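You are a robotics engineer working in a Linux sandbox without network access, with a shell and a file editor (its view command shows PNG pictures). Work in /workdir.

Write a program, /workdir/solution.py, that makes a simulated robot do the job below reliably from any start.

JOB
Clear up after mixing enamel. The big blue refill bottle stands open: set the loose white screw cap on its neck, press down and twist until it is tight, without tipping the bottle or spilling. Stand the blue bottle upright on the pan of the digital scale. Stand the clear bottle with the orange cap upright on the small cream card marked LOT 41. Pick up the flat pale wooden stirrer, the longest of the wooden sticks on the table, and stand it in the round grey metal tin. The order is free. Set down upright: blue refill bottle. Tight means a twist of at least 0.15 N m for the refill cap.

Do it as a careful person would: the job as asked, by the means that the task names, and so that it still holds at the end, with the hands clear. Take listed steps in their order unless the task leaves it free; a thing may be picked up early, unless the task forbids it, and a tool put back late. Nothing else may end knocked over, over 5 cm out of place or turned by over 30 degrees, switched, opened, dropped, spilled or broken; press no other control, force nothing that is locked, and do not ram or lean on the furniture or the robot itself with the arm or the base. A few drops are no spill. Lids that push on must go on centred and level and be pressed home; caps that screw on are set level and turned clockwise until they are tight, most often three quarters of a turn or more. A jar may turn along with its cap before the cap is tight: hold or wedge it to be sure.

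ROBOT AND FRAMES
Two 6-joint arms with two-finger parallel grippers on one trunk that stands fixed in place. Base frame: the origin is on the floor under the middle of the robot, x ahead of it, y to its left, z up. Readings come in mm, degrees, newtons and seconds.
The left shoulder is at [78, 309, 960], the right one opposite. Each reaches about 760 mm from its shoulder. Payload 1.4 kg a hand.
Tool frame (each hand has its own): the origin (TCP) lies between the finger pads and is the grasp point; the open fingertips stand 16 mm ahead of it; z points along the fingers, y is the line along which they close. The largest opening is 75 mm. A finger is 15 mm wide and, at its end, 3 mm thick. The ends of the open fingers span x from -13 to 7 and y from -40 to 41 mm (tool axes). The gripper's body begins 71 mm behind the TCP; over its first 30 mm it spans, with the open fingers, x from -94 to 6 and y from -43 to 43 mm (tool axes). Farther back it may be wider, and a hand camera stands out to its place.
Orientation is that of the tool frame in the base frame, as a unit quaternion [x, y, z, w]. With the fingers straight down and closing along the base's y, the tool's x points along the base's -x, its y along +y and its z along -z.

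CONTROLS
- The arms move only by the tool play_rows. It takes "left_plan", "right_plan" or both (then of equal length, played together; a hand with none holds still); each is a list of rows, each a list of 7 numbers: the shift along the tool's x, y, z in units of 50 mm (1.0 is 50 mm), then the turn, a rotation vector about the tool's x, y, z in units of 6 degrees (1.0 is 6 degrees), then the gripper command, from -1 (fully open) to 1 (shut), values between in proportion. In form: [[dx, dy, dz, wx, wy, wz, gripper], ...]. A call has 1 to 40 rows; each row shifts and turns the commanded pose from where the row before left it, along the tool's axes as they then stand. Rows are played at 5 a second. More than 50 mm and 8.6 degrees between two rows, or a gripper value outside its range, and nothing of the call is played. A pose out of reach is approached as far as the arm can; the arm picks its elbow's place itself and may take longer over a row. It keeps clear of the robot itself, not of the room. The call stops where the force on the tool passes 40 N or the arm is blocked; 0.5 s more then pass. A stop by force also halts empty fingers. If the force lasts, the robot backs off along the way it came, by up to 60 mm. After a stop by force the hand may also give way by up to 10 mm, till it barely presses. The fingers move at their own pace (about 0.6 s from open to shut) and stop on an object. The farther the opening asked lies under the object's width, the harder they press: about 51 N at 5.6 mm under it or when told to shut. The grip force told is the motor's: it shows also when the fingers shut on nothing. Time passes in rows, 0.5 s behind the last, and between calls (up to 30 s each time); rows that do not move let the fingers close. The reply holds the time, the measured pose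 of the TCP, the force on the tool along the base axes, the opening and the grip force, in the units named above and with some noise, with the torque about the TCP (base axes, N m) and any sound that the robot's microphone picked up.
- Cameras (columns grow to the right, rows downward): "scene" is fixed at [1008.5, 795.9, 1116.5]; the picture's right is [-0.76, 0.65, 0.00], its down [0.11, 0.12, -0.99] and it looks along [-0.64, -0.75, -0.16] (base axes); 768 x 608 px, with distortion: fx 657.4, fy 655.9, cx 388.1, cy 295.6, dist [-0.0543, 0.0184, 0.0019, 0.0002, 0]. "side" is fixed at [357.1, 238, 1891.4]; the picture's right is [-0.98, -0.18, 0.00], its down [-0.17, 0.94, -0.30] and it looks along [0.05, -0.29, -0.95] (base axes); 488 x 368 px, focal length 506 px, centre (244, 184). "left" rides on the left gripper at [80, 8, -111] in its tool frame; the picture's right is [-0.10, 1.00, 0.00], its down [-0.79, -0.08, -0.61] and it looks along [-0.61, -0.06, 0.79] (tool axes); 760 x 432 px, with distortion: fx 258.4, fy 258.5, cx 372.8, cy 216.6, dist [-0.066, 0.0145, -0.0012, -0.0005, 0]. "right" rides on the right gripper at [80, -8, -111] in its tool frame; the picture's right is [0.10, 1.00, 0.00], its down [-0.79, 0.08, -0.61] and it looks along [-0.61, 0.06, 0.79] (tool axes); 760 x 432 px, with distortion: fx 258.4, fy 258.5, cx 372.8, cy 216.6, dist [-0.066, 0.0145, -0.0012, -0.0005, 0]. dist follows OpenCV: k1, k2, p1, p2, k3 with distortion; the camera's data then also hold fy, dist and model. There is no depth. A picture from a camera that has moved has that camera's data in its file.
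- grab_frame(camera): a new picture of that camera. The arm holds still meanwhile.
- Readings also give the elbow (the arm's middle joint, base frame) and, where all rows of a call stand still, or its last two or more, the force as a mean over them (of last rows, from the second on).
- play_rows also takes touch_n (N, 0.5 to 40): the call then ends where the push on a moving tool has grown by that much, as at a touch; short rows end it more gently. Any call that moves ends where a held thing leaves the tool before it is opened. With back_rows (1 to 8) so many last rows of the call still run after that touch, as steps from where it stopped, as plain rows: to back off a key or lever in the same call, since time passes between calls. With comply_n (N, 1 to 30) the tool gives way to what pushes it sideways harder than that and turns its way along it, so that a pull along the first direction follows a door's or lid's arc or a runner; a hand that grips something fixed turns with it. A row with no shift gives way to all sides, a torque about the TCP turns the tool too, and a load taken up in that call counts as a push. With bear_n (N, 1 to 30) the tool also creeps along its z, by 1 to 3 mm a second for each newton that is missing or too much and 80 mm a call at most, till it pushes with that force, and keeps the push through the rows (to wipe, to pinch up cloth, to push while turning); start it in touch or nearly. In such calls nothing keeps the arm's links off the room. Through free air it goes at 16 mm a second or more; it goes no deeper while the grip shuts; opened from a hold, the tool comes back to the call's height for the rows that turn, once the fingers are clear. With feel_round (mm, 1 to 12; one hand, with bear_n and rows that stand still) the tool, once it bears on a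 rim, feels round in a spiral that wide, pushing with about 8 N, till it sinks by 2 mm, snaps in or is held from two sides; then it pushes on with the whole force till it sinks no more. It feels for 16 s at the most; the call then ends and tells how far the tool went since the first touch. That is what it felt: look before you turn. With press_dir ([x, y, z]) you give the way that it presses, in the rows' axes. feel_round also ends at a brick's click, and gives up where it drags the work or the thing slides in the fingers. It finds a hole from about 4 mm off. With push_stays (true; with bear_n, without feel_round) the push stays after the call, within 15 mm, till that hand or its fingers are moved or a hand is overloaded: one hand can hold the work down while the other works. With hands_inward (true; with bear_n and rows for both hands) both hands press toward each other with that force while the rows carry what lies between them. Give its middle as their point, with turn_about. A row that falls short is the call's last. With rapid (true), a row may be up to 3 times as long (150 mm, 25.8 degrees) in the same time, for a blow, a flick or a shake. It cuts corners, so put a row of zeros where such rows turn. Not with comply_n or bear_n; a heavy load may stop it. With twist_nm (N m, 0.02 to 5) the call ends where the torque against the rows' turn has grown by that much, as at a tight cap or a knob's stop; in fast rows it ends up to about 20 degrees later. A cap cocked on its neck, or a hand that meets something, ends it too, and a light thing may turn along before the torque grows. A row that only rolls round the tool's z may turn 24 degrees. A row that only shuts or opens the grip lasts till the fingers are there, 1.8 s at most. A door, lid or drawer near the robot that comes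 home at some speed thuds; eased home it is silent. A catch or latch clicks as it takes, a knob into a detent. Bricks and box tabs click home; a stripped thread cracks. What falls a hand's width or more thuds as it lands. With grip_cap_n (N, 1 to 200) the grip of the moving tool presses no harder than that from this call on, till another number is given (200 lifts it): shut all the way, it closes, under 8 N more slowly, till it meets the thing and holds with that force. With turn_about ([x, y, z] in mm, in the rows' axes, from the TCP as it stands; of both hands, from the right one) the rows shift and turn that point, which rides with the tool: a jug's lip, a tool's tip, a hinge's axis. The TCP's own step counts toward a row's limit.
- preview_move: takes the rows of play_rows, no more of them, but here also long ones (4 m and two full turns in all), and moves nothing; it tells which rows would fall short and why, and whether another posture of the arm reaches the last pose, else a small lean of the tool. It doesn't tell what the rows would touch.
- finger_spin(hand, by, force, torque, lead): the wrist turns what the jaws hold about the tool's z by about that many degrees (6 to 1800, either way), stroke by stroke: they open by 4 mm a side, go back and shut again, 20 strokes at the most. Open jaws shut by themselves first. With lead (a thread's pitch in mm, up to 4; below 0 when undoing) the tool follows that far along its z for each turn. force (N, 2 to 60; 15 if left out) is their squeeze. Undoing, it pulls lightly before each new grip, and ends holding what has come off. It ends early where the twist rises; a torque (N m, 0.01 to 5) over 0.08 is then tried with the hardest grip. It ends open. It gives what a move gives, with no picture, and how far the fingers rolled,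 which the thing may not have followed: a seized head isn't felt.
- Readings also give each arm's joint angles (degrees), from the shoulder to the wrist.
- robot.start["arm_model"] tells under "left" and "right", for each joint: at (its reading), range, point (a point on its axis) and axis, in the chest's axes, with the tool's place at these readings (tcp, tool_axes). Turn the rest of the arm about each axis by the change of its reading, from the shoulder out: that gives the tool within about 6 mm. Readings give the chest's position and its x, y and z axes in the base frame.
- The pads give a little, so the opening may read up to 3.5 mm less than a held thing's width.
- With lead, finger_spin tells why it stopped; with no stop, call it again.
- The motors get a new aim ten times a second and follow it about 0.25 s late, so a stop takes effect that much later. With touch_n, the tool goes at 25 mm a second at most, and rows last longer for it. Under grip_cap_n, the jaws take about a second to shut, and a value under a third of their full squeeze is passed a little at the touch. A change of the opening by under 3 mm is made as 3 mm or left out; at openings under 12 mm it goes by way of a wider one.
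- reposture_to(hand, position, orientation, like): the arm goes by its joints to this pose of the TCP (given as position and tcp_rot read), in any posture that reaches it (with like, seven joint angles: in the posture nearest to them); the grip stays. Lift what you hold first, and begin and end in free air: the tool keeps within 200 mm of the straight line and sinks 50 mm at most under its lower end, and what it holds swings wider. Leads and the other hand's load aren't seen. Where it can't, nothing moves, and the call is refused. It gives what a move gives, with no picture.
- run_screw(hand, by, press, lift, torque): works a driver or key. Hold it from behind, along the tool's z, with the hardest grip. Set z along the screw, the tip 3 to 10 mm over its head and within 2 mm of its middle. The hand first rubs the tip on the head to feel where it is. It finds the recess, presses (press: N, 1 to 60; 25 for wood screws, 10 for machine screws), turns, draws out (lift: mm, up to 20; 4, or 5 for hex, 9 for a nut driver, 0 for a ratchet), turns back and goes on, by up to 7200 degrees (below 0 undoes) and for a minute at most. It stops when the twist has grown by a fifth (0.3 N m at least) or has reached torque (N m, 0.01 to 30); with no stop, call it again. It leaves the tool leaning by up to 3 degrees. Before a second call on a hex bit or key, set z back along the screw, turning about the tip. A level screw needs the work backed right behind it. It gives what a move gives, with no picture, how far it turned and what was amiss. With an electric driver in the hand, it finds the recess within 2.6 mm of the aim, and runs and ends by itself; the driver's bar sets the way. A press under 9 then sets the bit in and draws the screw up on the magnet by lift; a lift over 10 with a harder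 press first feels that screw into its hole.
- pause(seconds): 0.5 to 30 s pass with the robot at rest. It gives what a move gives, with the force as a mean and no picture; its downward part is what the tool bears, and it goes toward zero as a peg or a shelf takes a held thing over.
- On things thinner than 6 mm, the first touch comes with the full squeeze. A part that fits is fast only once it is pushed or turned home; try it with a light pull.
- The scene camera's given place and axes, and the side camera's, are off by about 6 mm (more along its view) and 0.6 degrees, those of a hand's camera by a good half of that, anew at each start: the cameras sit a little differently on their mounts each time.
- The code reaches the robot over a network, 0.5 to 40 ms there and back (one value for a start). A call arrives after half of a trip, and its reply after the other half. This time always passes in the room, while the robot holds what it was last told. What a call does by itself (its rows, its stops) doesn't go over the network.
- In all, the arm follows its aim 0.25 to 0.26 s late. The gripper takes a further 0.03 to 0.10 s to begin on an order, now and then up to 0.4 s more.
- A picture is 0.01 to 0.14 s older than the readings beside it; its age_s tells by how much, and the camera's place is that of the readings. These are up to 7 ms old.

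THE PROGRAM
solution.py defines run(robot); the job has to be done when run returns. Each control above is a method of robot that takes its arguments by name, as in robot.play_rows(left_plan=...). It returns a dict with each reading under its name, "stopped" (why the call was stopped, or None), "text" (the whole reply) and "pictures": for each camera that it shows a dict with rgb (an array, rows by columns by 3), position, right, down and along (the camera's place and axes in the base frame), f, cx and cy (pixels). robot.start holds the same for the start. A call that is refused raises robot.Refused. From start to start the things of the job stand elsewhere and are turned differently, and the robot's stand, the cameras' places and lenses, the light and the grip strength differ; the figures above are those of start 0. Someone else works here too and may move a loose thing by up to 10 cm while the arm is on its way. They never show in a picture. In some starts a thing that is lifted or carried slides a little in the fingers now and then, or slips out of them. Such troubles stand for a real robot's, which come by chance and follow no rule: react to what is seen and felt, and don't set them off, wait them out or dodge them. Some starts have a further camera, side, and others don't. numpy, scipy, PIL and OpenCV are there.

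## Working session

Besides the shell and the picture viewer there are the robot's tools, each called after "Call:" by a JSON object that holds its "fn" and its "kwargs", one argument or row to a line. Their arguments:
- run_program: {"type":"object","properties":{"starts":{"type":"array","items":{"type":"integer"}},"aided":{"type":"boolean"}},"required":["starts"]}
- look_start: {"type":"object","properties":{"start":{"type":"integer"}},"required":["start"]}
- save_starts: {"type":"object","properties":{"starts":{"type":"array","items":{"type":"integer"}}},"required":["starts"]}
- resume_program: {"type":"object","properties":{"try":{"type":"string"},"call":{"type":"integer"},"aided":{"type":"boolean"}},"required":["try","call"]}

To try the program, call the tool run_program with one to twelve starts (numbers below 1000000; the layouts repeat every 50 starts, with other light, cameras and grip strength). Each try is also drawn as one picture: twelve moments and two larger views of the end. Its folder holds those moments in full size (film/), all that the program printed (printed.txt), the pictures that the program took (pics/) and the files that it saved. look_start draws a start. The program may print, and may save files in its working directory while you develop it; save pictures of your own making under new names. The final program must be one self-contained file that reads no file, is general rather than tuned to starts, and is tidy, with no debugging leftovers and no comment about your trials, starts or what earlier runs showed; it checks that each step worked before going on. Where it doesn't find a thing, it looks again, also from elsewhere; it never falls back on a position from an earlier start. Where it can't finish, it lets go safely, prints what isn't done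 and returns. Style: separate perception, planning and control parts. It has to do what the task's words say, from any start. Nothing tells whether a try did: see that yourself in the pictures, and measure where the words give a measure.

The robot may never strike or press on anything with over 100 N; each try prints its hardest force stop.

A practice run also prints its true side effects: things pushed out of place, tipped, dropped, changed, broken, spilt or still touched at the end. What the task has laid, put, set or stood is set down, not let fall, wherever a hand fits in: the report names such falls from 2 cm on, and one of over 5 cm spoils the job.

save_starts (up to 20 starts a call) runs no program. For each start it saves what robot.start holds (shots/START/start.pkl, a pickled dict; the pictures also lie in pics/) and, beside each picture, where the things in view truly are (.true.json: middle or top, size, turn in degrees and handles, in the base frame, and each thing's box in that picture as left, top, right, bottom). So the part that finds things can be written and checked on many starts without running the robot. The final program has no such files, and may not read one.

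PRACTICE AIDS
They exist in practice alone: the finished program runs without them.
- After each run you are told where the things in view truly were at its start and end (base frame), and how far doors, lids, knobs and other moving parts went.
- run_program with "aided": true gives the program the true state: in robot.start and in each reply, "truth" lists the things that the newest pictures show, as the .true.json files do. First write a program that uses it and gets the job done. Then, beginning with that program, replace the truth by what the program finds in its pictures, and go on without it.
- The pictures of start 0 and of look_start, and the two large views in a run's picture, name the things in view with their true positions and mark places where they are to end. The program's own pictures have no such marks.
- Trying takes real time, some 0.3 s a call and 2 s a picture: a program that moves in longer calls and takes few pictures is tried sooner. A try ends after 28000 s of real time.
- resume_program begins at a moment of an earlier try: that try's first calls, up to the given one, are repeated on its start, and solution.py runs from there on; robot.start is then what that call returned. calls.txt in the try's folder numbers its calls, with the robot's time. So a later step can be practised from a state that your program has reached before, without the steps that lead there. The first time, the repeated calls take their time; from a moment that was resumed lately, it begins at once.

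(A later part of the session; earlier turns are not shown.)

```bash
cd /workdir && wc -l src/*.py && cat src/00_head.py src/10_geometry.py src/20_views.py
```

```text
    4 src/00_head.py
  232 src/10_geometry.py
  300 src/20_views.py
  273 src/30_things.py
  130 src/35_bench.py
  338 src/40_planning.py
  166 src/50_control.py
  158 src/60_scout.py
  297 src/70_job.py
 1898 total
"""Clear up after mixing enamel: cap the refill bottle and put it, the hardener and the stirrer away.

The file has four parts: geometry, perception, planning and control.
"""
import copy
import re
from collections import namedtuple
from contextlib import contextmanager, suppress
from functools import cached_property
from itertools import cycle, permutations, product

import cv2
import numpy as np
from numpy import degrees, radians
from numpy.linalg import norm
from scipy import ndimage
from scipy.optimize import least_squares
from scipy.spatial import cKDTree
from scipy.spatial.distance import cdist
from scipy.spatial.transform import Rotation

SIDES = ("left", "right")
UP = np.array([0.0, 0.0, 1.0])
FULL_OPENING = 75.0
TABLE_GUESS = 760.0


class Setback(Exception):
    """A step did not work out and has to be tried again or given up."""


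# ======================================================================================
# Geometry and kinematics (mm and radians; a pose is a 4 x 4 matrix in the base frame)
# ======================================================================================

def turn(axis, angle):
    """Rotation matrices about the x (0), y (1) or z (2) axis, for any shape of angle."""
    angle = np.asarray(angle, float)
    i, j = (axis + 1) % 3, (axis + 2) % 3
    rot = np.zeros(angle.shape + (3, 3))
    rot[..., axis, axis] = 1.0
    rot[..., i, i] = rot[..., j, j] = np.cos(angle)
    rot[..., j, i] = np.sin(angle)
    rot[..., i, j] = -rot[..., j, i]
    return rot


def pose(rot, point):
    point = np.asarray(point, float)
    out = np.zeros(np.broadcast_shapes(rot.shape[:-2], point.shape[:-1]) + (4, 4))
    out[..., :3, :3], out[..., :3, 3], out[..., 3, 3] = rot, point, 1.0
    return out


def shift(x=0.0, y=0.0, z=0.0):
    return pose(np.eye(3), [x, y, z])


def inverse(frame):
    rot = np.swapaxes(frame[..., :3, :3], -1, -2)
    return pose(rot, -(rot @ frame[..., :3, 3:])[..., 0])


def place(frame, points):
    """Points given in a frame, in the frame's parent."""
    return np.asarray(points, float) @ np.swapaxes(frame[..., :3, :3], -1, -2) + (
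        frame[..., None, :3, 3] if frame.ndim > 2 else frame[:3, 3])


def nudge(six):
    """The pose of a shift (first three numbers) and a rotation vector (last three)."""
    six = np.asarray(six, float)
    return pose(Rotation.from_rotvec(six[..., 3:]).as_matrix(), six[..., :3])


def gap(start, end):
    """Shift and rotation vector that lead from one pose to another, in the first one's axes."""
    step = inverse(start) @ end
    return np.concatenate([step[..., :3, 3], Rotation.from_matrix(step[..., :3, :3]).as_rotvec()], -1)


def straight(start, end, count):
    """Poses along the straight way between two poses, both included."""
    return start @ nudge(np.linspace(0, 1, count + 1)[:, None] * gap(start, end))


def aim(point, azimuth, tilt):
    """Tool pose with level closing axis and fingers tilted from straight down toward azimuth."""
    return pose(turn(2, azimuth) @ turn(1, np.pi - np.asarray(tilt)), point)


def heading(angle):
    return np.stack([np.cos(angle), np.sin(angle)], -1)


def bearing(vector):
    return np.arctan2(vector[..., 1], vector[..., 0])


def wrapped(angle):
    return (angle + np.pi) % (2 * np.pi) - np.pi


def unit(vector):
    return vector / norm(vector, axis=-1, keepdims=True)


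def at_height(xy, z):
    xy = np.asarray(xy, float)
    return np.concatenate([xy, np.broadcast_to(z, xy.shape[:-1])[..., None]], -1)


def combinations(*axes):
    return [grid.ravel() for grid in np.meshgrid(*axes, indexing="ij")]


class Arm:
    """Closed-form kinematics over azimuth, shoulder, elbow, wrist pitch, wrist yaw and roll."""

    JOINTS = [0, 1, 3, 4, 5, 6]

    def __init__(self, model, chest):
        points = np.array(model["point"])[self.JOINTS] + chest
        axes = np.array(model["axis"])[self.JOINTS]
        tool = pose(Rotation.from_matrix(np.array(model["tool_axes"]).T).as_matrix(),
                    np.array(model["tcp"]) + chest)
        wrist = points[5] + axes[5] * ((points[4] - points[5]) @ axes[5])
        outward = np.cross(axes[1], UP)
        self.base = at_height(points[0, :2], points[1, 2])
        self.stand = shift(*self.base)
        self.wrist_in_tool = place(inverse(tool), wrist)
        chain = (np.array([*points[1:4], wrist]) - self.base) @ np.array([outward, UP]).T
        self.shoulder_out = chain[0, 0]
        links = np.diff(chain, axis=0)
        self.lengths = norm(links, axis=1)
        upper, fore = np.arctan2(links[:2, 0], links[:2, 1])
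        azimuth = bearing(outward)
        pitch, yaw, roll = self._wrist_angles(azimuth, tool[:3, :3])
        angles = np.array([azimuth, upper, fore - upper, pitch - fore, yaw, roll])
        yaw_axis = (turn(2, azimuth) @ turn(1, pitch))[:, 0]
        self.signs = np.sign([axes[0, 2], 1, 1, 1, axes[4] @ yaw_axis, axes[5] @ tool[:3, 2]])
        self.zero = angles - self.signs * radians(model["at"])[self.JOINTS]
        ends = self.zero[:, None] + self.signs[:, None] * radians(model["range"])[self.JOINTS]
        self.low, self.high = ends.min(1), ends.max(1)

    def angles(self, readings):
        return self.zero + self.signs * radians(readings)[self.JOINTS]

    @staticmethod
    def _wrist_angles(azimuth, rot):
        local = turn(2, -azimuth) @ rot
        pitch = np.arctan2(local[..., 0, 2], local[..., 2, 2]) % (2 * np.pi)
        yaw = -np.arcsin(np.clip(local[..., 1, 2], -1, 1))
        rest = turn(1, -pitch) @ local
        return pitch, yaw, np.arctan2(-rest[..., 0, 1], rest[..., 0, 0])

    def links(self, angles):
        """Shoulder, elbow, wrist-pitch joint and wrist; the wrist link's axes; the tool's pose."""
        slopes = np.cumsum(angles[..., 1:4], -1)
        zero = np.zeros_like(slopes[..., :1])
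        out = self.shoulder_out + np.cumsum(np.concatenate([zero, self.lengths * np.sin(slopes)], -1), -1)
        rise = np.cumsum(np.concatenate([zero, self.lengths * np.cos(slopes)], -1), -1)
        joints = place(self.stand, at_height(out[..., None] * heading(angles[..., :1]), rise))
        link = self.stand[:3, :3] @ turn(2, angles[..., 0]) @ turn(1, slopes[..., 2])
        rot = link @ turn(0, angles[..., 4]) @ turn(2, angles[..., 5])
        return joints, link, pose(rot, joints[..., 3, :] - rot @ self.wrist_in_tool)

    def forward(self, angles):
        return self.links(np.asarray(angles))[2]

    def backward(self, tool):
        """Elbow-up angles for tool poses; out of reach, the elbow comes out below zero."""
        tool = inverse(self.stand) @ tool
        wrist = tool[..., :3, 3] + tool[..., :3, :3] @ self.wrist_in_tool
        azimuth = bearing(wrist)
        pitch, yaw, roll = self._wrist_angles(azimuth, tool[..., :3, :3])
        upper, fore, last = self.lengths
        out = norm(wrist[..., :2], axis=-1) - self.shoulder_out - last * np.sin(pitch)
        rise = wrist[..., 2] - last * np.cos(pitch)
        cosine = (out ** 2 + rise ** 2 - upper ** 2 - fore ** 2) / (2 * upper * fore)
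        elbow = np.arccos(np.clip(cosine, -1, 1)) - np.maximum(cosine - 1, 0)
        shoulder = np.arctan2(out, rise) - np.arctan2(fore * np.sin(elbow), upper + fore * np.cos(elbow))
        return np.stack([azimuth, shoulder, elbow, pitch - shoulder - elbow, yaw, roll], -1)

    def levers(self, angles):
        """The lever (mm) with which the hand's weight turns each joint."""
        joints, link, tool = self.links(angles)
        weight = tool[..., :3, 3] + tool[..., :3, :3] @ np.array([-38.0, 0, -130])
        axes = np.stack([link[..., 1]] * 4 + [link[..., 0], tool[..., :3, 2]], -2)
        levers = (axes * np.cross(weight[..., None, :] - joints[..., [0, 0, 1, 2, 3, 3], :], -UP)).sum(-1)
        return levers * [0, 1, 1, 1, 1, 1]

    def leeway(self, angles):
        """How far (degrees) the worst joint is from its end or the elbow from being stretched."""
        room = np.minimum(angles - self.low, self.high - angles).min(-1)
        return degrees(np.minimum(room, (angles[..., 2] - radians(14)) / 2))


def gripper_hulls(opening):
    """Corner points, in the tool frame, of the convex parts that the hand's camera sees."""
    half = opening / 2
    fingers = [[(x, sign * (half + y), z) for z, xs, ys in (
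        (17, (-8, 8), (0, 3)), (-46, (-70, 9), (0, 25)), (-70, (-96, 10), (0, 25)))
        for x in xs for y in ys] for sign in (-1, 1)]
    rail = [(x, y, z) for x in (-96, 10) for y in (-46, 46) for z in (-60, -100)]
    return [np.array(part, float) for part in (*fingers, rail)]


def gripper_balls(opening):
    """Balls (x, y, z, radius) in the tool frame that cover the fingers, body and camera."""
    rows = ((12, 2, 4, (-3, 3)), (-2, 4, 6, (-10, 1)), (-18, 7, 8, (-25, -12, 0)),
            (-34, 10, 11, (-42, -22, -2)), (-48, 12, 13, (-64, -44, -24, -4)),
            (-62, 13, 14, (-84, -58, -31, -4)))
    balls = [(x, sign * (opening / 2 + y), z, radius)
             for z, y, radius, xs in rows for x in xs for sign in (-1, 1)]
    balls += [(x, y, -74, 17) for x in (-80, -56, -31, -6) for y in (-32, 0, 32)]
    balls += [(-44, 0, z, 36) for z in (-105, -135, -170)] + [(-78, 0, -100, 18)]
    balls += [(x, 0, -124, 10) for x in (0, 20, 40, 60)] + [(85, y, -121, 17) for y in (-9, 9)]
    return np.array(balls, float)


def arm_balls(arm, angles, tool_balls):
    """Centres and radii of the balls that cover a whole arm with the given balls at its tool."""
    joints, link, tool = arm.links(angles)
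    parts = np.array([0.15, 0.4, 0.65, 0.9])[:, None]
    upper, fore = (joints[..., k, None, :] * (1 - parts) + joints[..., k + 1, None, :] * parts for k in (0, 1))
    motor = joints[..., 3, :] + link @ np.array([-65.0, 0, -5])
    centres = np.concatenate([place(tool, tool_balls[:, :3]), motor[..., None, :],
                              joints[..., 1:3, :], fore, upper], -2)
    return centres, np.concatenate([tool_balls[:, 3], [46, 52, 48], np.full(8, 42)])


def padded(radii):
    """The radii of an arm's balls, with the further room that the robot keeps between its arms."""
    extra = np.concatenate([[5, 50, 10], np.linspace(40, 10, 4), np.linspace(20, 35, 4)])
    return radii + np.pad(extra, (len(radii) - len(extra), 0))
# ======================================================================================
# Perception: pictures, and the true poses of the cameras that took them
# ======================================================================================

class Grid:
    """A level raster of square cells; rows run along the base's x, columns along its y."""

    def __init__(self, low, high, cell):
        self.low, self.cell = np.asarray(low, float), cell
        self.shape = tuple(np.ceil((np.asarray(high) - self.low) / cell).astype(int))

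    def points(self):
        return self.xy(np.stack(np.indices(self.shape), -1))

    def xy(self, index):
        return self.low + np.asarray(index) * self.cell

    def filled(self, corners):
        """Ones on the cells within the convex hull of these points."""
        cells = np.rint((corners[:, 1::-1] - self.low[::-1]) / self.cell * 16).astype(np.int32)
        return cv2.fillConvexPoly(np.zeros(self.shape, np.float32), cv2.convexHull(cells), 1.0, shift=4)

    def index(self, xy):
        cells = np.rint((np.asarray(xy)[..., :2] - self.low) / self.cell).astype(int)
        return np.clip(cells[..., 0], 0, self.shape[0] - 1), np.clip(cells[..., 1], 0, self.shape[1] - 1)


class View:
    """One picture with its camera; `pose` starts as told and is corrected later."""

    def __init__(self, picture, side=None, angles=None):
        self.rgb = np.ascontiguousarray(picture["rgb"])
        axes = np.array([picture["right"], picture["down"], picture["along"]]).T
        self.told = pose(Rotation.from_matrix(axes).as_matrix(), picture["position"])
        self.pose = self.told
        self.focal = np.array([picture["f"], picture.get("fy", picture["f"])])
        self.centre = np.array([picture["cx"], picture["cy"]])
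        self.dist = np.array(picture.get("dist", np.zeros(5)), float)
        self.side, self.angles = side, angles
        self.open = np.full(self.rgb.shape[:2], 255, np.uint8)

    def tinted(self, tint):
        """The smoothed picture as a function of its three colours."""
        return tint(*cv2.split(cv2.GaussianBlur(self.rgb.astype(np.float32), (0, 0), 0.7))).astype(np.float32)

    @cached_property
    def log_colours(self):
        return self.tinted(lambda *colours: np.log(np.dstack(colours) + 40))

    @property
    def eye(self):
        return self.pose[:3, 3]

    def project(self, points):
        local = place(inverse(self.pose), points)
        xy = local[..., :2] / np.maximum(local[..., 2:], 1e-3)
        x, y = xy[..., 0], xy[..., 1]
        k1, k2, p1, p2, k3 = self.dist
        r2 = np.minimum(x * x + y * y, 4.0)
        skew = np.stack([2 * p1 * x * y + p2 * (r2 + 2 * x * x), p1 * (r2 + 2 * y * y) + 2 * p2 * x * y], -1)
        skew[r2 >= 4.0] = 0
        pixels = (xy * (1 + r2 * (k1 + r2 * (k2 + r2 * k3)))[..., None] + skew) * self.focal + self.centre
        return np.clip(pixels, -3000, 3000).astype(np.float32)

    def on_level(self, pixels, z):
        """Where the rays through these pixels meet the level z."""
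        matrix = np.array([[self.focal[0], 0, self.centre[0]], [0, self.focal[1], self.centre[1]], [0, 0, 1]])
        flat = cv2.undistortPointsIter(np.asarray(pixels, float).reshape(-1, 1, 2), matrix, self.dist,
                                       None, None, (cv2.TERM_CRITERIA_COUNT, 20, 0))[:, 0]
        rays = at_height(flat, 1.0) @ self.pose[:3, :3].T
        return self.eye + rays * ((z - self.eye[2]) / np.minimum(rays[:, 2], -1e-3))[:, None]

    def sample(self, points, image=None):
        """Colours at these points of the room, and which of the points the picture shows."""
        pixels = self.project(points)
        flat = pixels.reshape(-1, 2)
        padded = np.resize(flat, (-(-len(flat) // 1024), 1024, 2))
        image = self.rgb if image is None else image
        values = cv2.remap(image, padded, None, cv2.INTER_LINEAR, borderMode=cv2.BORDER_REPLICATE)
        shown = cv2.remap(self.open, padded, None, cv2.INTER_NEAREST).ravel()[:len(flat)] > 0
        values = values.reshape(-1, *image.shape[2:])[:len(flat)]
        return values.reshape(pixels.shape[:-1] + image.shape[2:]), shown.reshape(pixels.shape[:-1])

    def cover(self, corners, margin):
        """Mark a convex body as being in the way."""
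        corners = corners[place(inverse(self.pose), corners)[:, 2] > 10]
        if len(corners) > 2:
            outline = cv2.convexHull(np.rint(self.project(corners)).astype(np.int32))
            cv2.fillConvexPoly(self.open, outline, 0)
            cv2.polylines(self.open, [outline], True, 0, 2 * margin)

    def cover_balls(self, centres, radii):
        rim = heading(np.linspace(0, 2 * np.pi, 10, endpoint=False))
        for centre, radius in zip(centres, radii):
            ray = unit(centre - self.eye)
            if ray @ self.pose[:3, 2] > 0.25:
                across = unit(np.cross(ray, self.pose[:3, 0]))
                self.cover(centre + radius * rim @ np.array([across, np.cross(ray, across)]), 1)


class Specks:
    """The specks of the table top that a view shows, taken from a rectified copy of it."""

    CELL = 1.2

    def __init__(self, view, table):
        reach = min(2.0 * (view.eye[2] - table), 750.0) if view.side else np.inf
        low = np.maximum(view.eye[:2] - reach, [-100, -850])
        grid = Grid(low, np.minimum(view.eye[:2] + reach, [950, 850]), self.CELL)
        points = at_height(grid.points(), table)
        grey, shown = view.sample(points, cv2.cvtColor(view.rgb, cv2.COLOR_RGB2GRAY))
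        shown &= norm(points[..., :2] - view.eye[:2], axis=-1) < reach
        shown = cv2.erode(shown.astype(np.uint8), np.ones((7, 7), np.uint8))
        column, row, width, height = cv2.boundingRect(shown)
        self.xy, self.looks = np.zeros((0, 2)), np.zeros((0, 128), np.float32)
        if min(width, height) > 20:
            window = np.s_[row:row + height, column:column + width]
            grey = np.ascontiguousarray(grey[window])
            sift = cv2.SIFT_create(2500, contrastThreshold=0.01)
            spots = {spot.pt: spot for spot in sift.detect(grey, np.ascontiguousarray(shown[window]))}
            for spot in spots.values():
                spot.angle = 0
            if spots:
                spots, self.looks = sift.compute(grey, list(spots.values()))
                self.xy = grid.xy(np.array([spot.pt[::-1] for spot in spots]) + [row, column])
        self.rays = unit(place(inverse(view.pose), at_height(self.xy, table)))

    def shared_with(self, other):
        """Indices of the specks that both show and that lie on one plane."""
        none = np.zeros(0, int), np.zeros(0, int)
        if min(len(self.xy), len(other.xy)) < 20:
            return none
        found = [best for best, second in cv2.BFMatcher().knnMatch(self.looks, other.looks, k=2)
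                 if best.distance < 0.8 * second.distance]
        mine, theirs = np.array([(m.queryIdx, m.trainIdx) for m in found], int).reshape(-1, 2).T
        near = norm(self.xy[mine] - other.xy[theirs], axis=1) < 130
        if near.sum() < 25:
            return none
        mine, theirs = mine[near], theirs[near]
        _, agree = cv2.findHomography(self.xy[mine], other.xy[theirs], cv2.RANSAC, 1.5)
        if agree is None or agree.sum() < 25:
            return none
        return mine[agree.ravel() > 0], theirs[agree.ravel() > 0]


def meet_level(cameras, rays, z):
    rays = (cameras[..., :3, :3] @ rays[..., None])[..., 0]
    return cameras[..., :3, 3] + rays * ((z - cameras[..., 2, 3]) / rays[..., 2])[..., None]


def ray_error(cameras, points, rays):
    """By how much (radians) rays of these cameras miss their points."""
    local = ((points - cameras[..., :3, 3])[..., None, :] @ cameras[..., :3, :3])[..., 0, :]
    return unit(local) - rays


def spread(millimetres, angle):
    return np.array([millimetres] * 3 + [radians(angle)] * 3)


def finger_outline():
    """Points on the open fingers' outline as the hand's camera sees it, with outward normals."""
    z = np.arange(8.0, -45, -2)
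    outer = np.interp(-z, [-7.7, 0.3, 10.3, 15.3, 20.3, 45.3], [2.4, 3.76, 5.5, 6.64, 8.48, 18.95])
    inner = np.interp(-z, [-7.7, 5.3, 30.3], [-0.8, -0.76, 0.1])
    edges = [(8.4, y, h, 0, 1, 0) for y, h in zip(outer, z)] + [(8.4, 1.2, 10.75, 0, 0, 1.3)] * 6
    edges += [(-13.7 + 0.8 * h, y, h, 0, -1, 0) for y, h in zip(inner, z) if h > -27]
    edges = np.array(edges) + [0, FULL_OPENING / 2, 0, 0, 0, 0]
    edges = np.vstack([edges, edges * [1, -1, 1, 1, -1, 1]])
    return edges[:, :3], edges[:, 3:]


def tcp_in_camera(views, mount):
    """Where a hand's TCP lies in its camera's frame, from the open fingers' dark outline."""
    steady = np.median([cv2.cvtColor(view.rgb, cv2.COLOR_RGB2GRAY) for view in views], 0)
    steady = np.log(steady + 10).astype(np.float32)
    points, normals = finger_outline()
    camera = copy.copy(views[0])
    camera.pose, best = mount, np.zeros(3)
    for step, count, width in ((1.5, 9, 1.5), (0.6, 4, 0.8), (0.2, 4, 0.6)):
        shifts = best + np.transpose(combinations(*[np.arange(-count, count + 1) * step] * 3))
        outside, inside = (camera.sample(points + way * normals + shifts[:, None], steady)[0]
                           for way in (width, -width))
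        best = shifts[np.clip(outside - inside, -1, 1).mean(1).argmax()]
    return place(inverse(mount), best)


class Calibration:
    """What the readings miss: joint offsets, camera mounts and the table's exact height.

    The speckled table top is the reference. A survey fixes the unknowns and maps the specks;
    each later picture of a hand is located on that map and refreshes its joint offsets.
    """

    OFFSET_SPREAD = radians([0.4, 0.6, 0.3, 2.5, 2.5, 2.5])
    BASE_SPREAD = np.array([7.0, 7.0, 4.0, *radians([0.4, 1.5, 0.01])])
    USUAL_LEVERS = np.array([0, 400, 280, 0, 0, 0])
    GIVE = radians([0, 0.0008, 0.001, 0.003, 0.002, 0.002])
    SLACK = radians([0, 0, 0, 0.15, 0.2, 0.15])

    def __init__(self, arms, start_views):
        self.arms, self.table = arms, TABLE_GUESS
        self.offsets = {side: np.zeros(6) for side in SIDES}
        self.told_mounts = {view.side: inverse(arms[view.side].forward(view.angles)) @ view.told
                            for view in start_views if view.side}
        self.mounts = dict(self.told_mounts)
        self.general_offsets = dict(self.offsets)
        self.map_points = self.map_looks = None

    def camera(self, side, angles, offsets=None):
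        return self.arms[side].forward(angles + self.error(side, angles, offsets)) @ self.mounts[side]

    def error(self, side, angles, offsets=None):
        """What has to be added to the angles as read: the offsets and the sag under the hand's weight."""
        levers = self.arms[side].levers(angles)
        sag = self.GIVE * (levers - self.USUAL_LEVERS) + self.SLACK * np.tanh(levers / 8)
        return sag + (self.offsets[side] if offsets is None else offsets)

    def fit(self, views):
        """Adjust all unknowns so that the views agree on where the specks lie."""
        specks = [Specks(view, self.table) for view in views]
        ties, mapped = [], [set() for _ in views]
        for a, first in enumerate(specks):
            for b, second in enumerate(specks[:a]):
                mine, theirs = first.shared_with(second)
                mapped[a].update(mine)
                mapped[b].update(theirs)
                for k in np.random.default_rng(0).permutation(len(mine))[:36]:
                    ties.append((a, b, *first.rays[mine[k]], *second.rays[theirs[k]]))
        if any(sum(len(m) > 40 for m, v in zip(mapped, views) if v.side == side) < 3 for side in SIDES):
            raise Setback("the hand cameras show too little of the table to calibrate the arms")
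        ties = np.array(ties)
        first, second = ties[:, 0].astype(int), ties[:, 1].astype(int)
        scale = np.concatenate([[3.0], np.tile(np.r_[self.OFFSET_SPREAD, spread(3.5, 0.35), self.BASE_SPREAD], 2)]
                               + [spread(0.6, 0.15) if view.side else spread(6, 0.6) for view in views])
        told = np.array([view.told for view in views])
        owned = {side: [k for k, view in enumerate(views) if view.side == side] for side in SIDES}
        angles = {side: np.array([views[k].angles for k in owned[side]]) for side in SIDES}
        tcps = {side: tcp_in_camera([views[k] for k in owned[side]], self.told_mounts[side]) for side in SIDES}

        def unpack(x):
            x = x * scale
            cameras = told.copy()
            for side, own in zip(SIDES, x[1:37].reshape(2, 18)):
                self.offsets[side], self.mounts[side] = own[:6], self.told_mounts[side] @ nudge(own[6:12])
                self.arms[side].stand = shift(*self.arms[side].base) @ nudge(own[12:])
                cameras[owned[side]] = self.camera(side, angles[side])
            return TABLE_GUESS + x[0], cameras @ nudge(x[37:].reshape(-1, 6))

        def residuals(x):
            table, cameras = unpack(x)
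            one, two = cameras[first], cameras[second]
            points = (meet_level(one, ties[:, 2:5], table) + meet_level(two, ties[:, 5:8], table)) / 2
            errors = ray_error(one, points, ties[:, 2:5])[:, :2], ray_error(two, points, ties[:, 5:8])[:, :2]
            fingers = [place(self.mounts[side], tcps[side]) / 0.4 for side in SIDES]
            return np.concatenate([errors[0].ravel() / 0.002, errors[1].ravel() / 0.002, *fingers, x])

        x = np.zeros(len(scale))
        for softness in (30.0, 10.0, 3.0, 1.0, 0.5, 0.5, 0.5):
            errors = residuals(x)
            slopes = np.array([(residuals(x + 1e-4 * step) - errors) / 1e-4 for step in np.eye(len(x))])
            weights = 1 / (1 + (errors / softness) ** 2)
            weights[-len(x) - 6:] = 1
            x -= np.linalg.solve((slopes * weights) @ slopes.T, slopes @ (weights * errors))
        self.table, cameras = unpack(x)
        self.general_offsets = dict(self.offsets)
        for view, camera in zip(views, cameras):
            view.pose = camera
        kept = [(k, sorted(mapped[k])) for side in SIDES for k in owned[side] if mapped[k]]
        self.map_points = np.concatenate([meet_level(cameras[k], specks[k].rays[own], self.table) for k, own in kept])
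        self.map_looks = np.concatenate([specks[k].looks[own] for k, own in kept])

    def locate(self, view):
        """Correct a hand's view, and that arm's joint offsets, by the specks that it shows."""
        side, general = view.side, self.general_offsets[view.side]
        view.pose = self.camera(side, view.angles, general)
        specks = Specks(view, self.table)
        mine, theirs = [], []
        for k, near in enumerate(cKDTree(self.map_points[:, :2]).query_ball_point(specks.xy, 14)):
            if near:
                unlike = norm(self.map_looks[near] - specks.looks[k], axis=1)
                if unlike.min() < 210:
                    mine.append(k)
                    theirs.append(near[unlike.argmin()])
        points, rays, scale = self.map_points[theirs], specks.rays[mine], radians(0.4)

        def residuals(x):
            errors = ray_error(self.camera(side, view.angles, general + x * scale), points, rays)
            return np.concatenate([errors[:, :2].ravel() / 0.002, x])

        found = False
        if len(mine) >= 20:
            x = np.zeros(6)
            for softness in (5.0, 1.0):
                fit = least_squares(residuals, x, loss="cauchy", f_scale=softness)
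                x = fit.x
            found = (norm(fit.fun[:-6].reshape(-1, 2), axis=1) < 2).sum() >= 15
        self.offsets[side] = general + x * scale if found else general
        view.pose = self.camera(side, view.angles)
        return found
```

```bash
cd /workdir && cat src/30_things.py
```

```text
# ======================================================================================
# Perception: the things, found by their colour and then fitted by their outline
# ======================================================================================

EDGE_REACH = 80
NECK_HEIGHT = 133.0


def rings(*profile):
    """Corner points of a round convex part, from pairs of radius and height."""
    rim = heading(np.linspace(0, 2 * np.pi, 48, endpoint=False))
    return np.vstack([at_height(radius * rim, z) for radius, z in profile])


def slab(length, width, corner, *heights):
    """Corner points of a box with rounded upright edges."""
    rim = heading((np.arange(32) + 0.5) * np.pi / 16)
    xy = np.sign(rim) * (np.array([length, width]) / 2 - corner) + corner * rim
    return np.vstack([at_height(xy, z) for z in heights])


def ramp(value, low, high):
    return np.clip((value - low) / (high - low), 0, 1)


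def blueness(red, green, blue):
    return ramp((blue - np.maximum(red, green)) / (blue + 15), 0.15, 0.35)


def orangeness(red, green, blue):
    hue = (green - blue) / np.maximum(red - blue, 1)
    return ramp((red - blue) / (red + 15), 0.45, 0.6) * ramp(hue, 0.08, 0.18) * ramp(hue, 0.68, 0.55)


def whiteness(red, green, blue):
    return np.log(np.minimum(np.minimum(red, green), blue) + 10)


def creaminess(red, green, blue):
    return np.log(red + green + 20)


def woodiness(red, green, blue):
    hue = (green - blue) / np.maximum(red - blue, 1)
    return ramp((red - blue) / (red + 15), 0.15, 0.4) * ramp(hue, 0.35, 0.5) * np.log(np.maximum(red + green, 80) / 80)


def greenness(red, green, blue):
    return (2 * green - red - blue) / (green + 15)


def darkness(red, green, blue):
    return -np.log(np.maximum(np.maximum(red, green), blue) + 10)


def smoothness(red, green, blue):
    grey = np.log(red + green + blue + 30)
    specks = cv2.GaussianBlur(grey, (0, 0), 1.0) - cv2.GaussianBlur(grey, (0, 0), 2.2)
    return ramp(cv2.blur(np.abs(specks), (5, 5)), 0.016, 0.004)


class Shape:
    """A kind of thing; its frame has its origin in the middle of its foot.

    `parts` are convex, the lowest first. `slices` are level cuts through it that show its
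    `tint` by at least `contrast` more than what lies around them.
    """

    def __init__(self, name, parts, tint, slices, contrast, least=0.07, yaws=1):
        self.name, self.parts, self.tint, self.slices = name, parts, tint, slices
        self.contrast, self.least, self.yaws = contrast, least, yaws
        self.points = np.vstack(parts)
        self.height = self.points[:, 2].max()
        self.radius = norm(self.points[:, :2], axis=1).max()

    def distance(self, frame, points):
        """How far points are from the upright cylinder or box that holds the thing."""
        local = (points - frame[:3, 3]) @ frame[:3, :3]
        if self.yaws == 1:
            aside = np.hypot(local[..., 0], local[..., 1]) - self.radius
        else:
            aside = (np.abs(local[..., :2]) - self.points[:, :2].max(0)).max(-1)
        above = local[..., 2] - self.height
        return np.where((aside > 0) & (above > 0), np.hypot(aside, above), np.maximum(aside, above))

    def balls(self, frame):
        """Balls (x, y, z, radius) along the thing's longest axis."""
        if self.yaws == 1:
            radius, ends = self.radius, np.outer([self.radius, self.height - self.radius], UP)
        else:
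            radius, ends = self.points[:, 1].max(), self.points[:, 0].max() * np.array([[-1, 0, 0], [1, 0, 0]])
        ends = ends if self.height > self.radius or self.yaws > 1 else np.outer([8, 8], UP)
        centres = np.linspace(*ends, 1 + int(norm(ends[1] - ends[0]) / 15))
        return np.column_stack([place(frame, centres), np.full(len(centres), radius)])

    def outline(self, view, frame):
        """Own points on the visible outline, their pixels and the outward normals there."""
        found, covers = [], []
        for part in self.parts[::-1]:
            pixels = view.project(place(frame, part))
            order = cv2.convexHull(pixels, returnPoints=False)[:, 0]
            order = np.append(order, order[0])
            along = np.concatenate([[0], np.cumsum(norm(np.diff(part[order], axis=0), axis=1))])
            marks = np.arange(0, along[-1], max(along[-1] / 90, 2.0))
            points, ahead = (np.transpose([np.interp(marks + lead, along, c) for c in part[order].T])
                             for lead in (0.0, 0.2))
            here = view.project(place(frame, points))
            tangents = unit(view.project(place(frame, ahead)) - here + 1e-9)
            free = [all(cv2.pointPolygonTest(cover, tuple(map(float, p)), True) < -1 for cover in covers) for p in here]
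            found.append(np.hstack([points, here, tangents[:, ::-1] * [1, -1]])[free])
            covers.append(pixels[order])
        return np.split(np.vstack(found), [3, 5], axis=1)


BOTTLE_PARTS = [rings((24, 0), (28, 4.5), (28, 94.5), (14, 115.5)), rings((15, 115.5), (15, 117))]
BOTTLE_SLICES = [rings((26, 3)), rings((27, 92))]
OPEN_BOTTLE = Shape("blue bottle", BOTTLE_PARTS + [rings((11.7, 117), (11.7, 133)), rings((10.3, 133))],
                    blueness, BOTTLE_SLICES, 0.18)
BOTTLE = Shape("blue bottle", BOTTLE_PARTS + [rings((15, 120), (15, 136))], blueness, BOTTLE_SLICES, 0.18)
CAP = Shape("white cap", [rings((15, 0.5), (15, 16)), rings((15, 16))], whiteness, [rings((15, 16))], 0.25)
HARDENER = Shape("clear bottle", [rings((19, 1), (19, 74.5), (11, 92)), rings((13.3, 92.5), (13.3, 110.7))],
                 orangeness, [rings((13.5, 110)), rings((13.5, 98))], 0.3)
TIN = Shape("tin", [rings((25.7, 0), (25.7, 70)), rings((24.4, 70))], darkness, [rings((25, 70))], 0.3)
CARD = Shape("card", [slab(130, 90, 0.1, 0.5)], creaminess, [slab(130, 90, 0.1, 0.5)], 0.15, yaws=24)
SCALE = Shape("scale", [slab(220, 169, 21, 17.5)], smoothness, [slab(212, 162, 20, 18)], 0.3, yaws=24)
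STIRRER = Shape("stirrer", [slab(139, 8.2, 0.1, 2.5, 3.5)], woodiness, [slab(140, 9, 0.1, 3)], 0.25, yaws=60)
STANDING_STIRRER = Shape("stirrer", [rings((48, 0), (48, 125))], woodiness, [], 0.25)


def level_picture(views, tint, grid, z):
    """The views' mean tint on the level z, and where any of them shows it."""
    total, weight = np.zeros(grid.shape, np.float32), np.zeros(grid.shape, np.float32)
    coarse = Grid(grid.low + 1.5 * grid.cell, grid.xy(grid.shape) + 2 * grid.cell, 4 * grid.cell)
    points = at_height(coarse.points(), z)
    for view in views:
        offsets = points - view.eye
        steep = -offsets[..., 2] / norm(offsets, axis=-1)
        worth = ramp(steep, 0.3, 0.55) * (place(inverse(view.pose), points)[..., 2] > 30) / norm(offsets, axis=-1)
        fine = cv2.resize(np.dstack([view.project(points), worth]).astype(np.float32), None, fx=4, fy=4)
        fine = fine[:grid.shape[0], :grid.shape[1]]
        pixels = np.ascontiguousarray(fine[..., :2])
        worth = fine[..., 2] * cv2.remap(view.open, pixels, None, cv2.INTER_NEAREST)
        total += worth * cv2.remap(view.tinted(tint), pixels, None, cv2.INTER_LINEAR)
        weight += worth
    return total / np.maximum(weight, 1e-6), (weight > 1e-3).astype(np.float32)


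def candidates(shape, views, level, region, count):
    """The poses in a convex region at which the shape's slices stand out most, with their contrast."""
    margin = shape.radius + 15
    grid = Grid(region.min(0) - margin, region.max(0) + margin, np.clip(shape.radius / 25, 2.0, 4.0))
    half = int(margin / grid.cell)
    patch = Grid([-half * grid.cell] * 2, [(half + 0.5) * grid.cell] * 2, grid.cell)
    band = cv2.getStructuringElement(cv2.MORPH_ELLIPSE, (9, 9))
    yaws = np.arange(shape.yaws) * np.pi / shape.yaws
    scores = np.zeros((shape.yaws,) + grid.shape, np.float32)
    for cut in shape.slices:
        tint, shown = level_picture(views, shape.tint, grid, level + cut[0, 2])
        for k, yaw in enumerate(yaws):
            inner = patch.filled(cut @ turn(2, yaw).T)
            outer = cv2.dilate(inner, band) - inner
            inner = cv2.erode(inner, np.ones((3, 3))) if inner.sum() > 500 else inner
            kernels = inner / inner.sum(), outer / outer.sum()
            shares = [np.maximum(cv2.filter2D(shown, -1, kernel), 1e-3) for kernel in kernels]
            within, without = (cv2.filter2D(tint * shown, -1, kernel) / share for kernel, share in zip(kernels, shares))
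            scores[k] += (within - without) * shares[0] ** 0.4 * (np.minimum(*shares) > 0.4) / len(shape.slices)
    best, found = scores.max(0) * grid.filled(region), []
    while len(found) < count and best.max() > shape.contrast:
        row, column = np.unravel_index(best.argmax(), best.shape)
        frame = pose(turn(2, yaws[scores[:, row, column].argmax()]), at_height(grid.xy([row, column]), level))
        found.append((frame, float(best[row, column])))
        cv2.circle(best, (int(column), int(row)), int(max(30, shape.radius / 2) / grid.cell), 0, -1)
    return found


def edge_profiles(shape, view, frame, spans):
    """Edge strength across the outline, and how each outline point moves with the thing."""
    points, pixels, normals = shape.outline(view, frame)
    moved = view.project(place(frame @ nudge(0.01 * np.diag(spans)), points))
    slopes = ((moved - pixels) * normals).sum(-1).T / 0.01
    across = pixels[:, None] + normals[:, None] * (np.arange(-EDGE_REACH - 1, EDGE_REACH + 2)[:, None] / 2)
    across = across.astype(np.float32)
    colours = cv2.remap(view.log_colours, across, None, cv2.INTER_LINEAR, borderMode=cv2.BORDER_REPLICATE)
    shown = cv2.remap(view.open, across, None, cv2.INTER_NEAREST) > 0
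    steps = norm(colours[:, 2:] - colours[:, :-2], axis=-1)
    strength = np.where(shown[:, 1:-1], steps / (steps + 0.12), 0.25)
    usable = shown[:, EDGE_REACH - 3:EDGE_REACH + 6].all(1)
    return strength[usable].astype(np.float32), slopes[usable], len(points)


def fit_outline(shape, views, frame, spans):
    """Shift and turn a thing within `spans` till its outline lies on the pictures' edges.

    Returns its pose, how clearly the edges stand out there and how many outlines' worth was seen.
    """
    trials = np.random.default_rng(0).uniform(-1, 1, (900, 6)) * (np.asarray(spans) > 0)
    trials[0] = 0
    spacing = 2 / len(trials) ** (1 / np.count_nonzero(spans))
    for part in (1.0, 0.5, 0.25, 0.1, 0.04):
        seen = [edge_profiles(shape, view, frame, part * spans) for view in views]
        strength, slopes = (np.vstack([one[k] for one in seen]) for k in (0, 1))
        if len(strength) < 12:
            return frame, 0.0, 0.0
        blur = max(0.5, 0.5 * spacing * float(np.median(norm(slopes, axis=1))))
        smooth = cv2.GaussianBlur(strength, (2 * int(3 * blur) + 1, 1), blur)
        places = np.clip(EDGE_REACH + 2 * trials @ slopes.T, 0, 2 * EDGE_REACH).astype(np.float32)
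        rows = np.broadcast_to(np.arange(len(slopes), dtype=np.float32), places.shape)
        scores = cv2.remap(smooth, places, np.ascontiguousarray(rows), cv2.INTER_LINEAR).mean(1)
        frame = frame @ nudge(trials[scores.argmax()] * part * spans)
    beside = np.median(strength[:, EDGE_REACH - 30:EDGE_REACH + 31].mean(0))
    return frame, float(scores.max() - beside), sum(len(one[0]) / one[2] for one in seen)


def fit_held(shape, views, frame):
    """The pose of a thing that may have slid or swung between the fingers, and how clearly it shows."""
    slid, swung = (fit_outline(shape, views, frame, np.array([10, 1, 10, 0, swing, 0]))[:2]
                   for swing in (0, radians(8)))
    return swung if swung[1] > 1.1 * slid[1] else slid


def best_views(shape, views, frame, count=5):
    """The views that show most of a thing, nearest first."""
    points = place(frame, shape.points[::4])
    worth = [view.sample(points)[1].mean() ** 2 * (view.focal[0] / norm(view.eye - points.mean(0))) for view in views]
    return [views[k] for k in np.argsort(worth)[::-1][:count] if worth[k] > 0.35 * max(worth) > 0]


def around(xy, radius):
    return np.asarray(xy)[:2] + rings((radius, 0))[:, :2]


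def find(shape, views, level, region, count=8):
    """The pose of the thing that stands or lies at this level in a convex region, or None."""
    spans = np.array([7, 7, 0, 0, 0, radians(6) * (shape.yaws > 1)])
    best, most = None, shape.least
    for frame, contrast in candidates(shape, views, level, region, count):
        frame, clarity, _ = fit_outline(shape, best_views(shape, views, frame), frame, spans)
        if clarity * contrast > most:
            best, most = frame, clarity * contrast
    return best


def half_turned(frame):
    return frame @ pose(turn(2, np.pi), np.zeros(3))


def toward_display(scale, views):
    """The scale's pose, turned so that its x axis points to the end with the greenish display."""
    display = at_height(np.transpose(combinations(np.arange(78, 95, 4), np.arange(-24, 25, 4))), SCALE.height)
    ends, green = (scale, half_turned(scale)), []
    for end in ends:
        samples = [view.sample(place(end, display), view.tinted(greenness)) for view in best_views(SCALE, views, scale)]
        green.append(np.median(np.concatenate([[0]] + [values[shown] for values, shown in samples])))
    return ends[int(np.argmax(green))]


def stick_contrast(views, tin):
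    """How well a wooden stick that leans out of the tin stands out in these views."""
    toward, lean = combinations(radians(np.arange(0, 360, 4)), radians([18, 23, 28, 33]))
    along = at_height(heading(toward) * np.sin(lean)[:, None], np.cos(lean))
    rim = tin[:3, 3] + at_height(22 * heading(toward), TIN.height)
    points = rim[:, None] + along[:, None] * np.arange(10, 56, 3)[:, None]
    contrasts = []
    for view in views:
        aside = 10 * unit(np.cross(points - view.eye, along[:, None]))
        wood, shown = view.sample(np.array([points, points + aside, points - aside]), view.tinted(woodiness))
        step = np.where(shown.all(0), wood[0] - wood[1:].mean(0), 0)
        contrasts.append(step.sum(1) / np.maximum(shown.all(0).sum(1), 8))
    return float(np.mean(contrasts, 0).max())


def stirrer_in_tin(views, tin):
    return stick_contrast(views, tin) > 0.1
```

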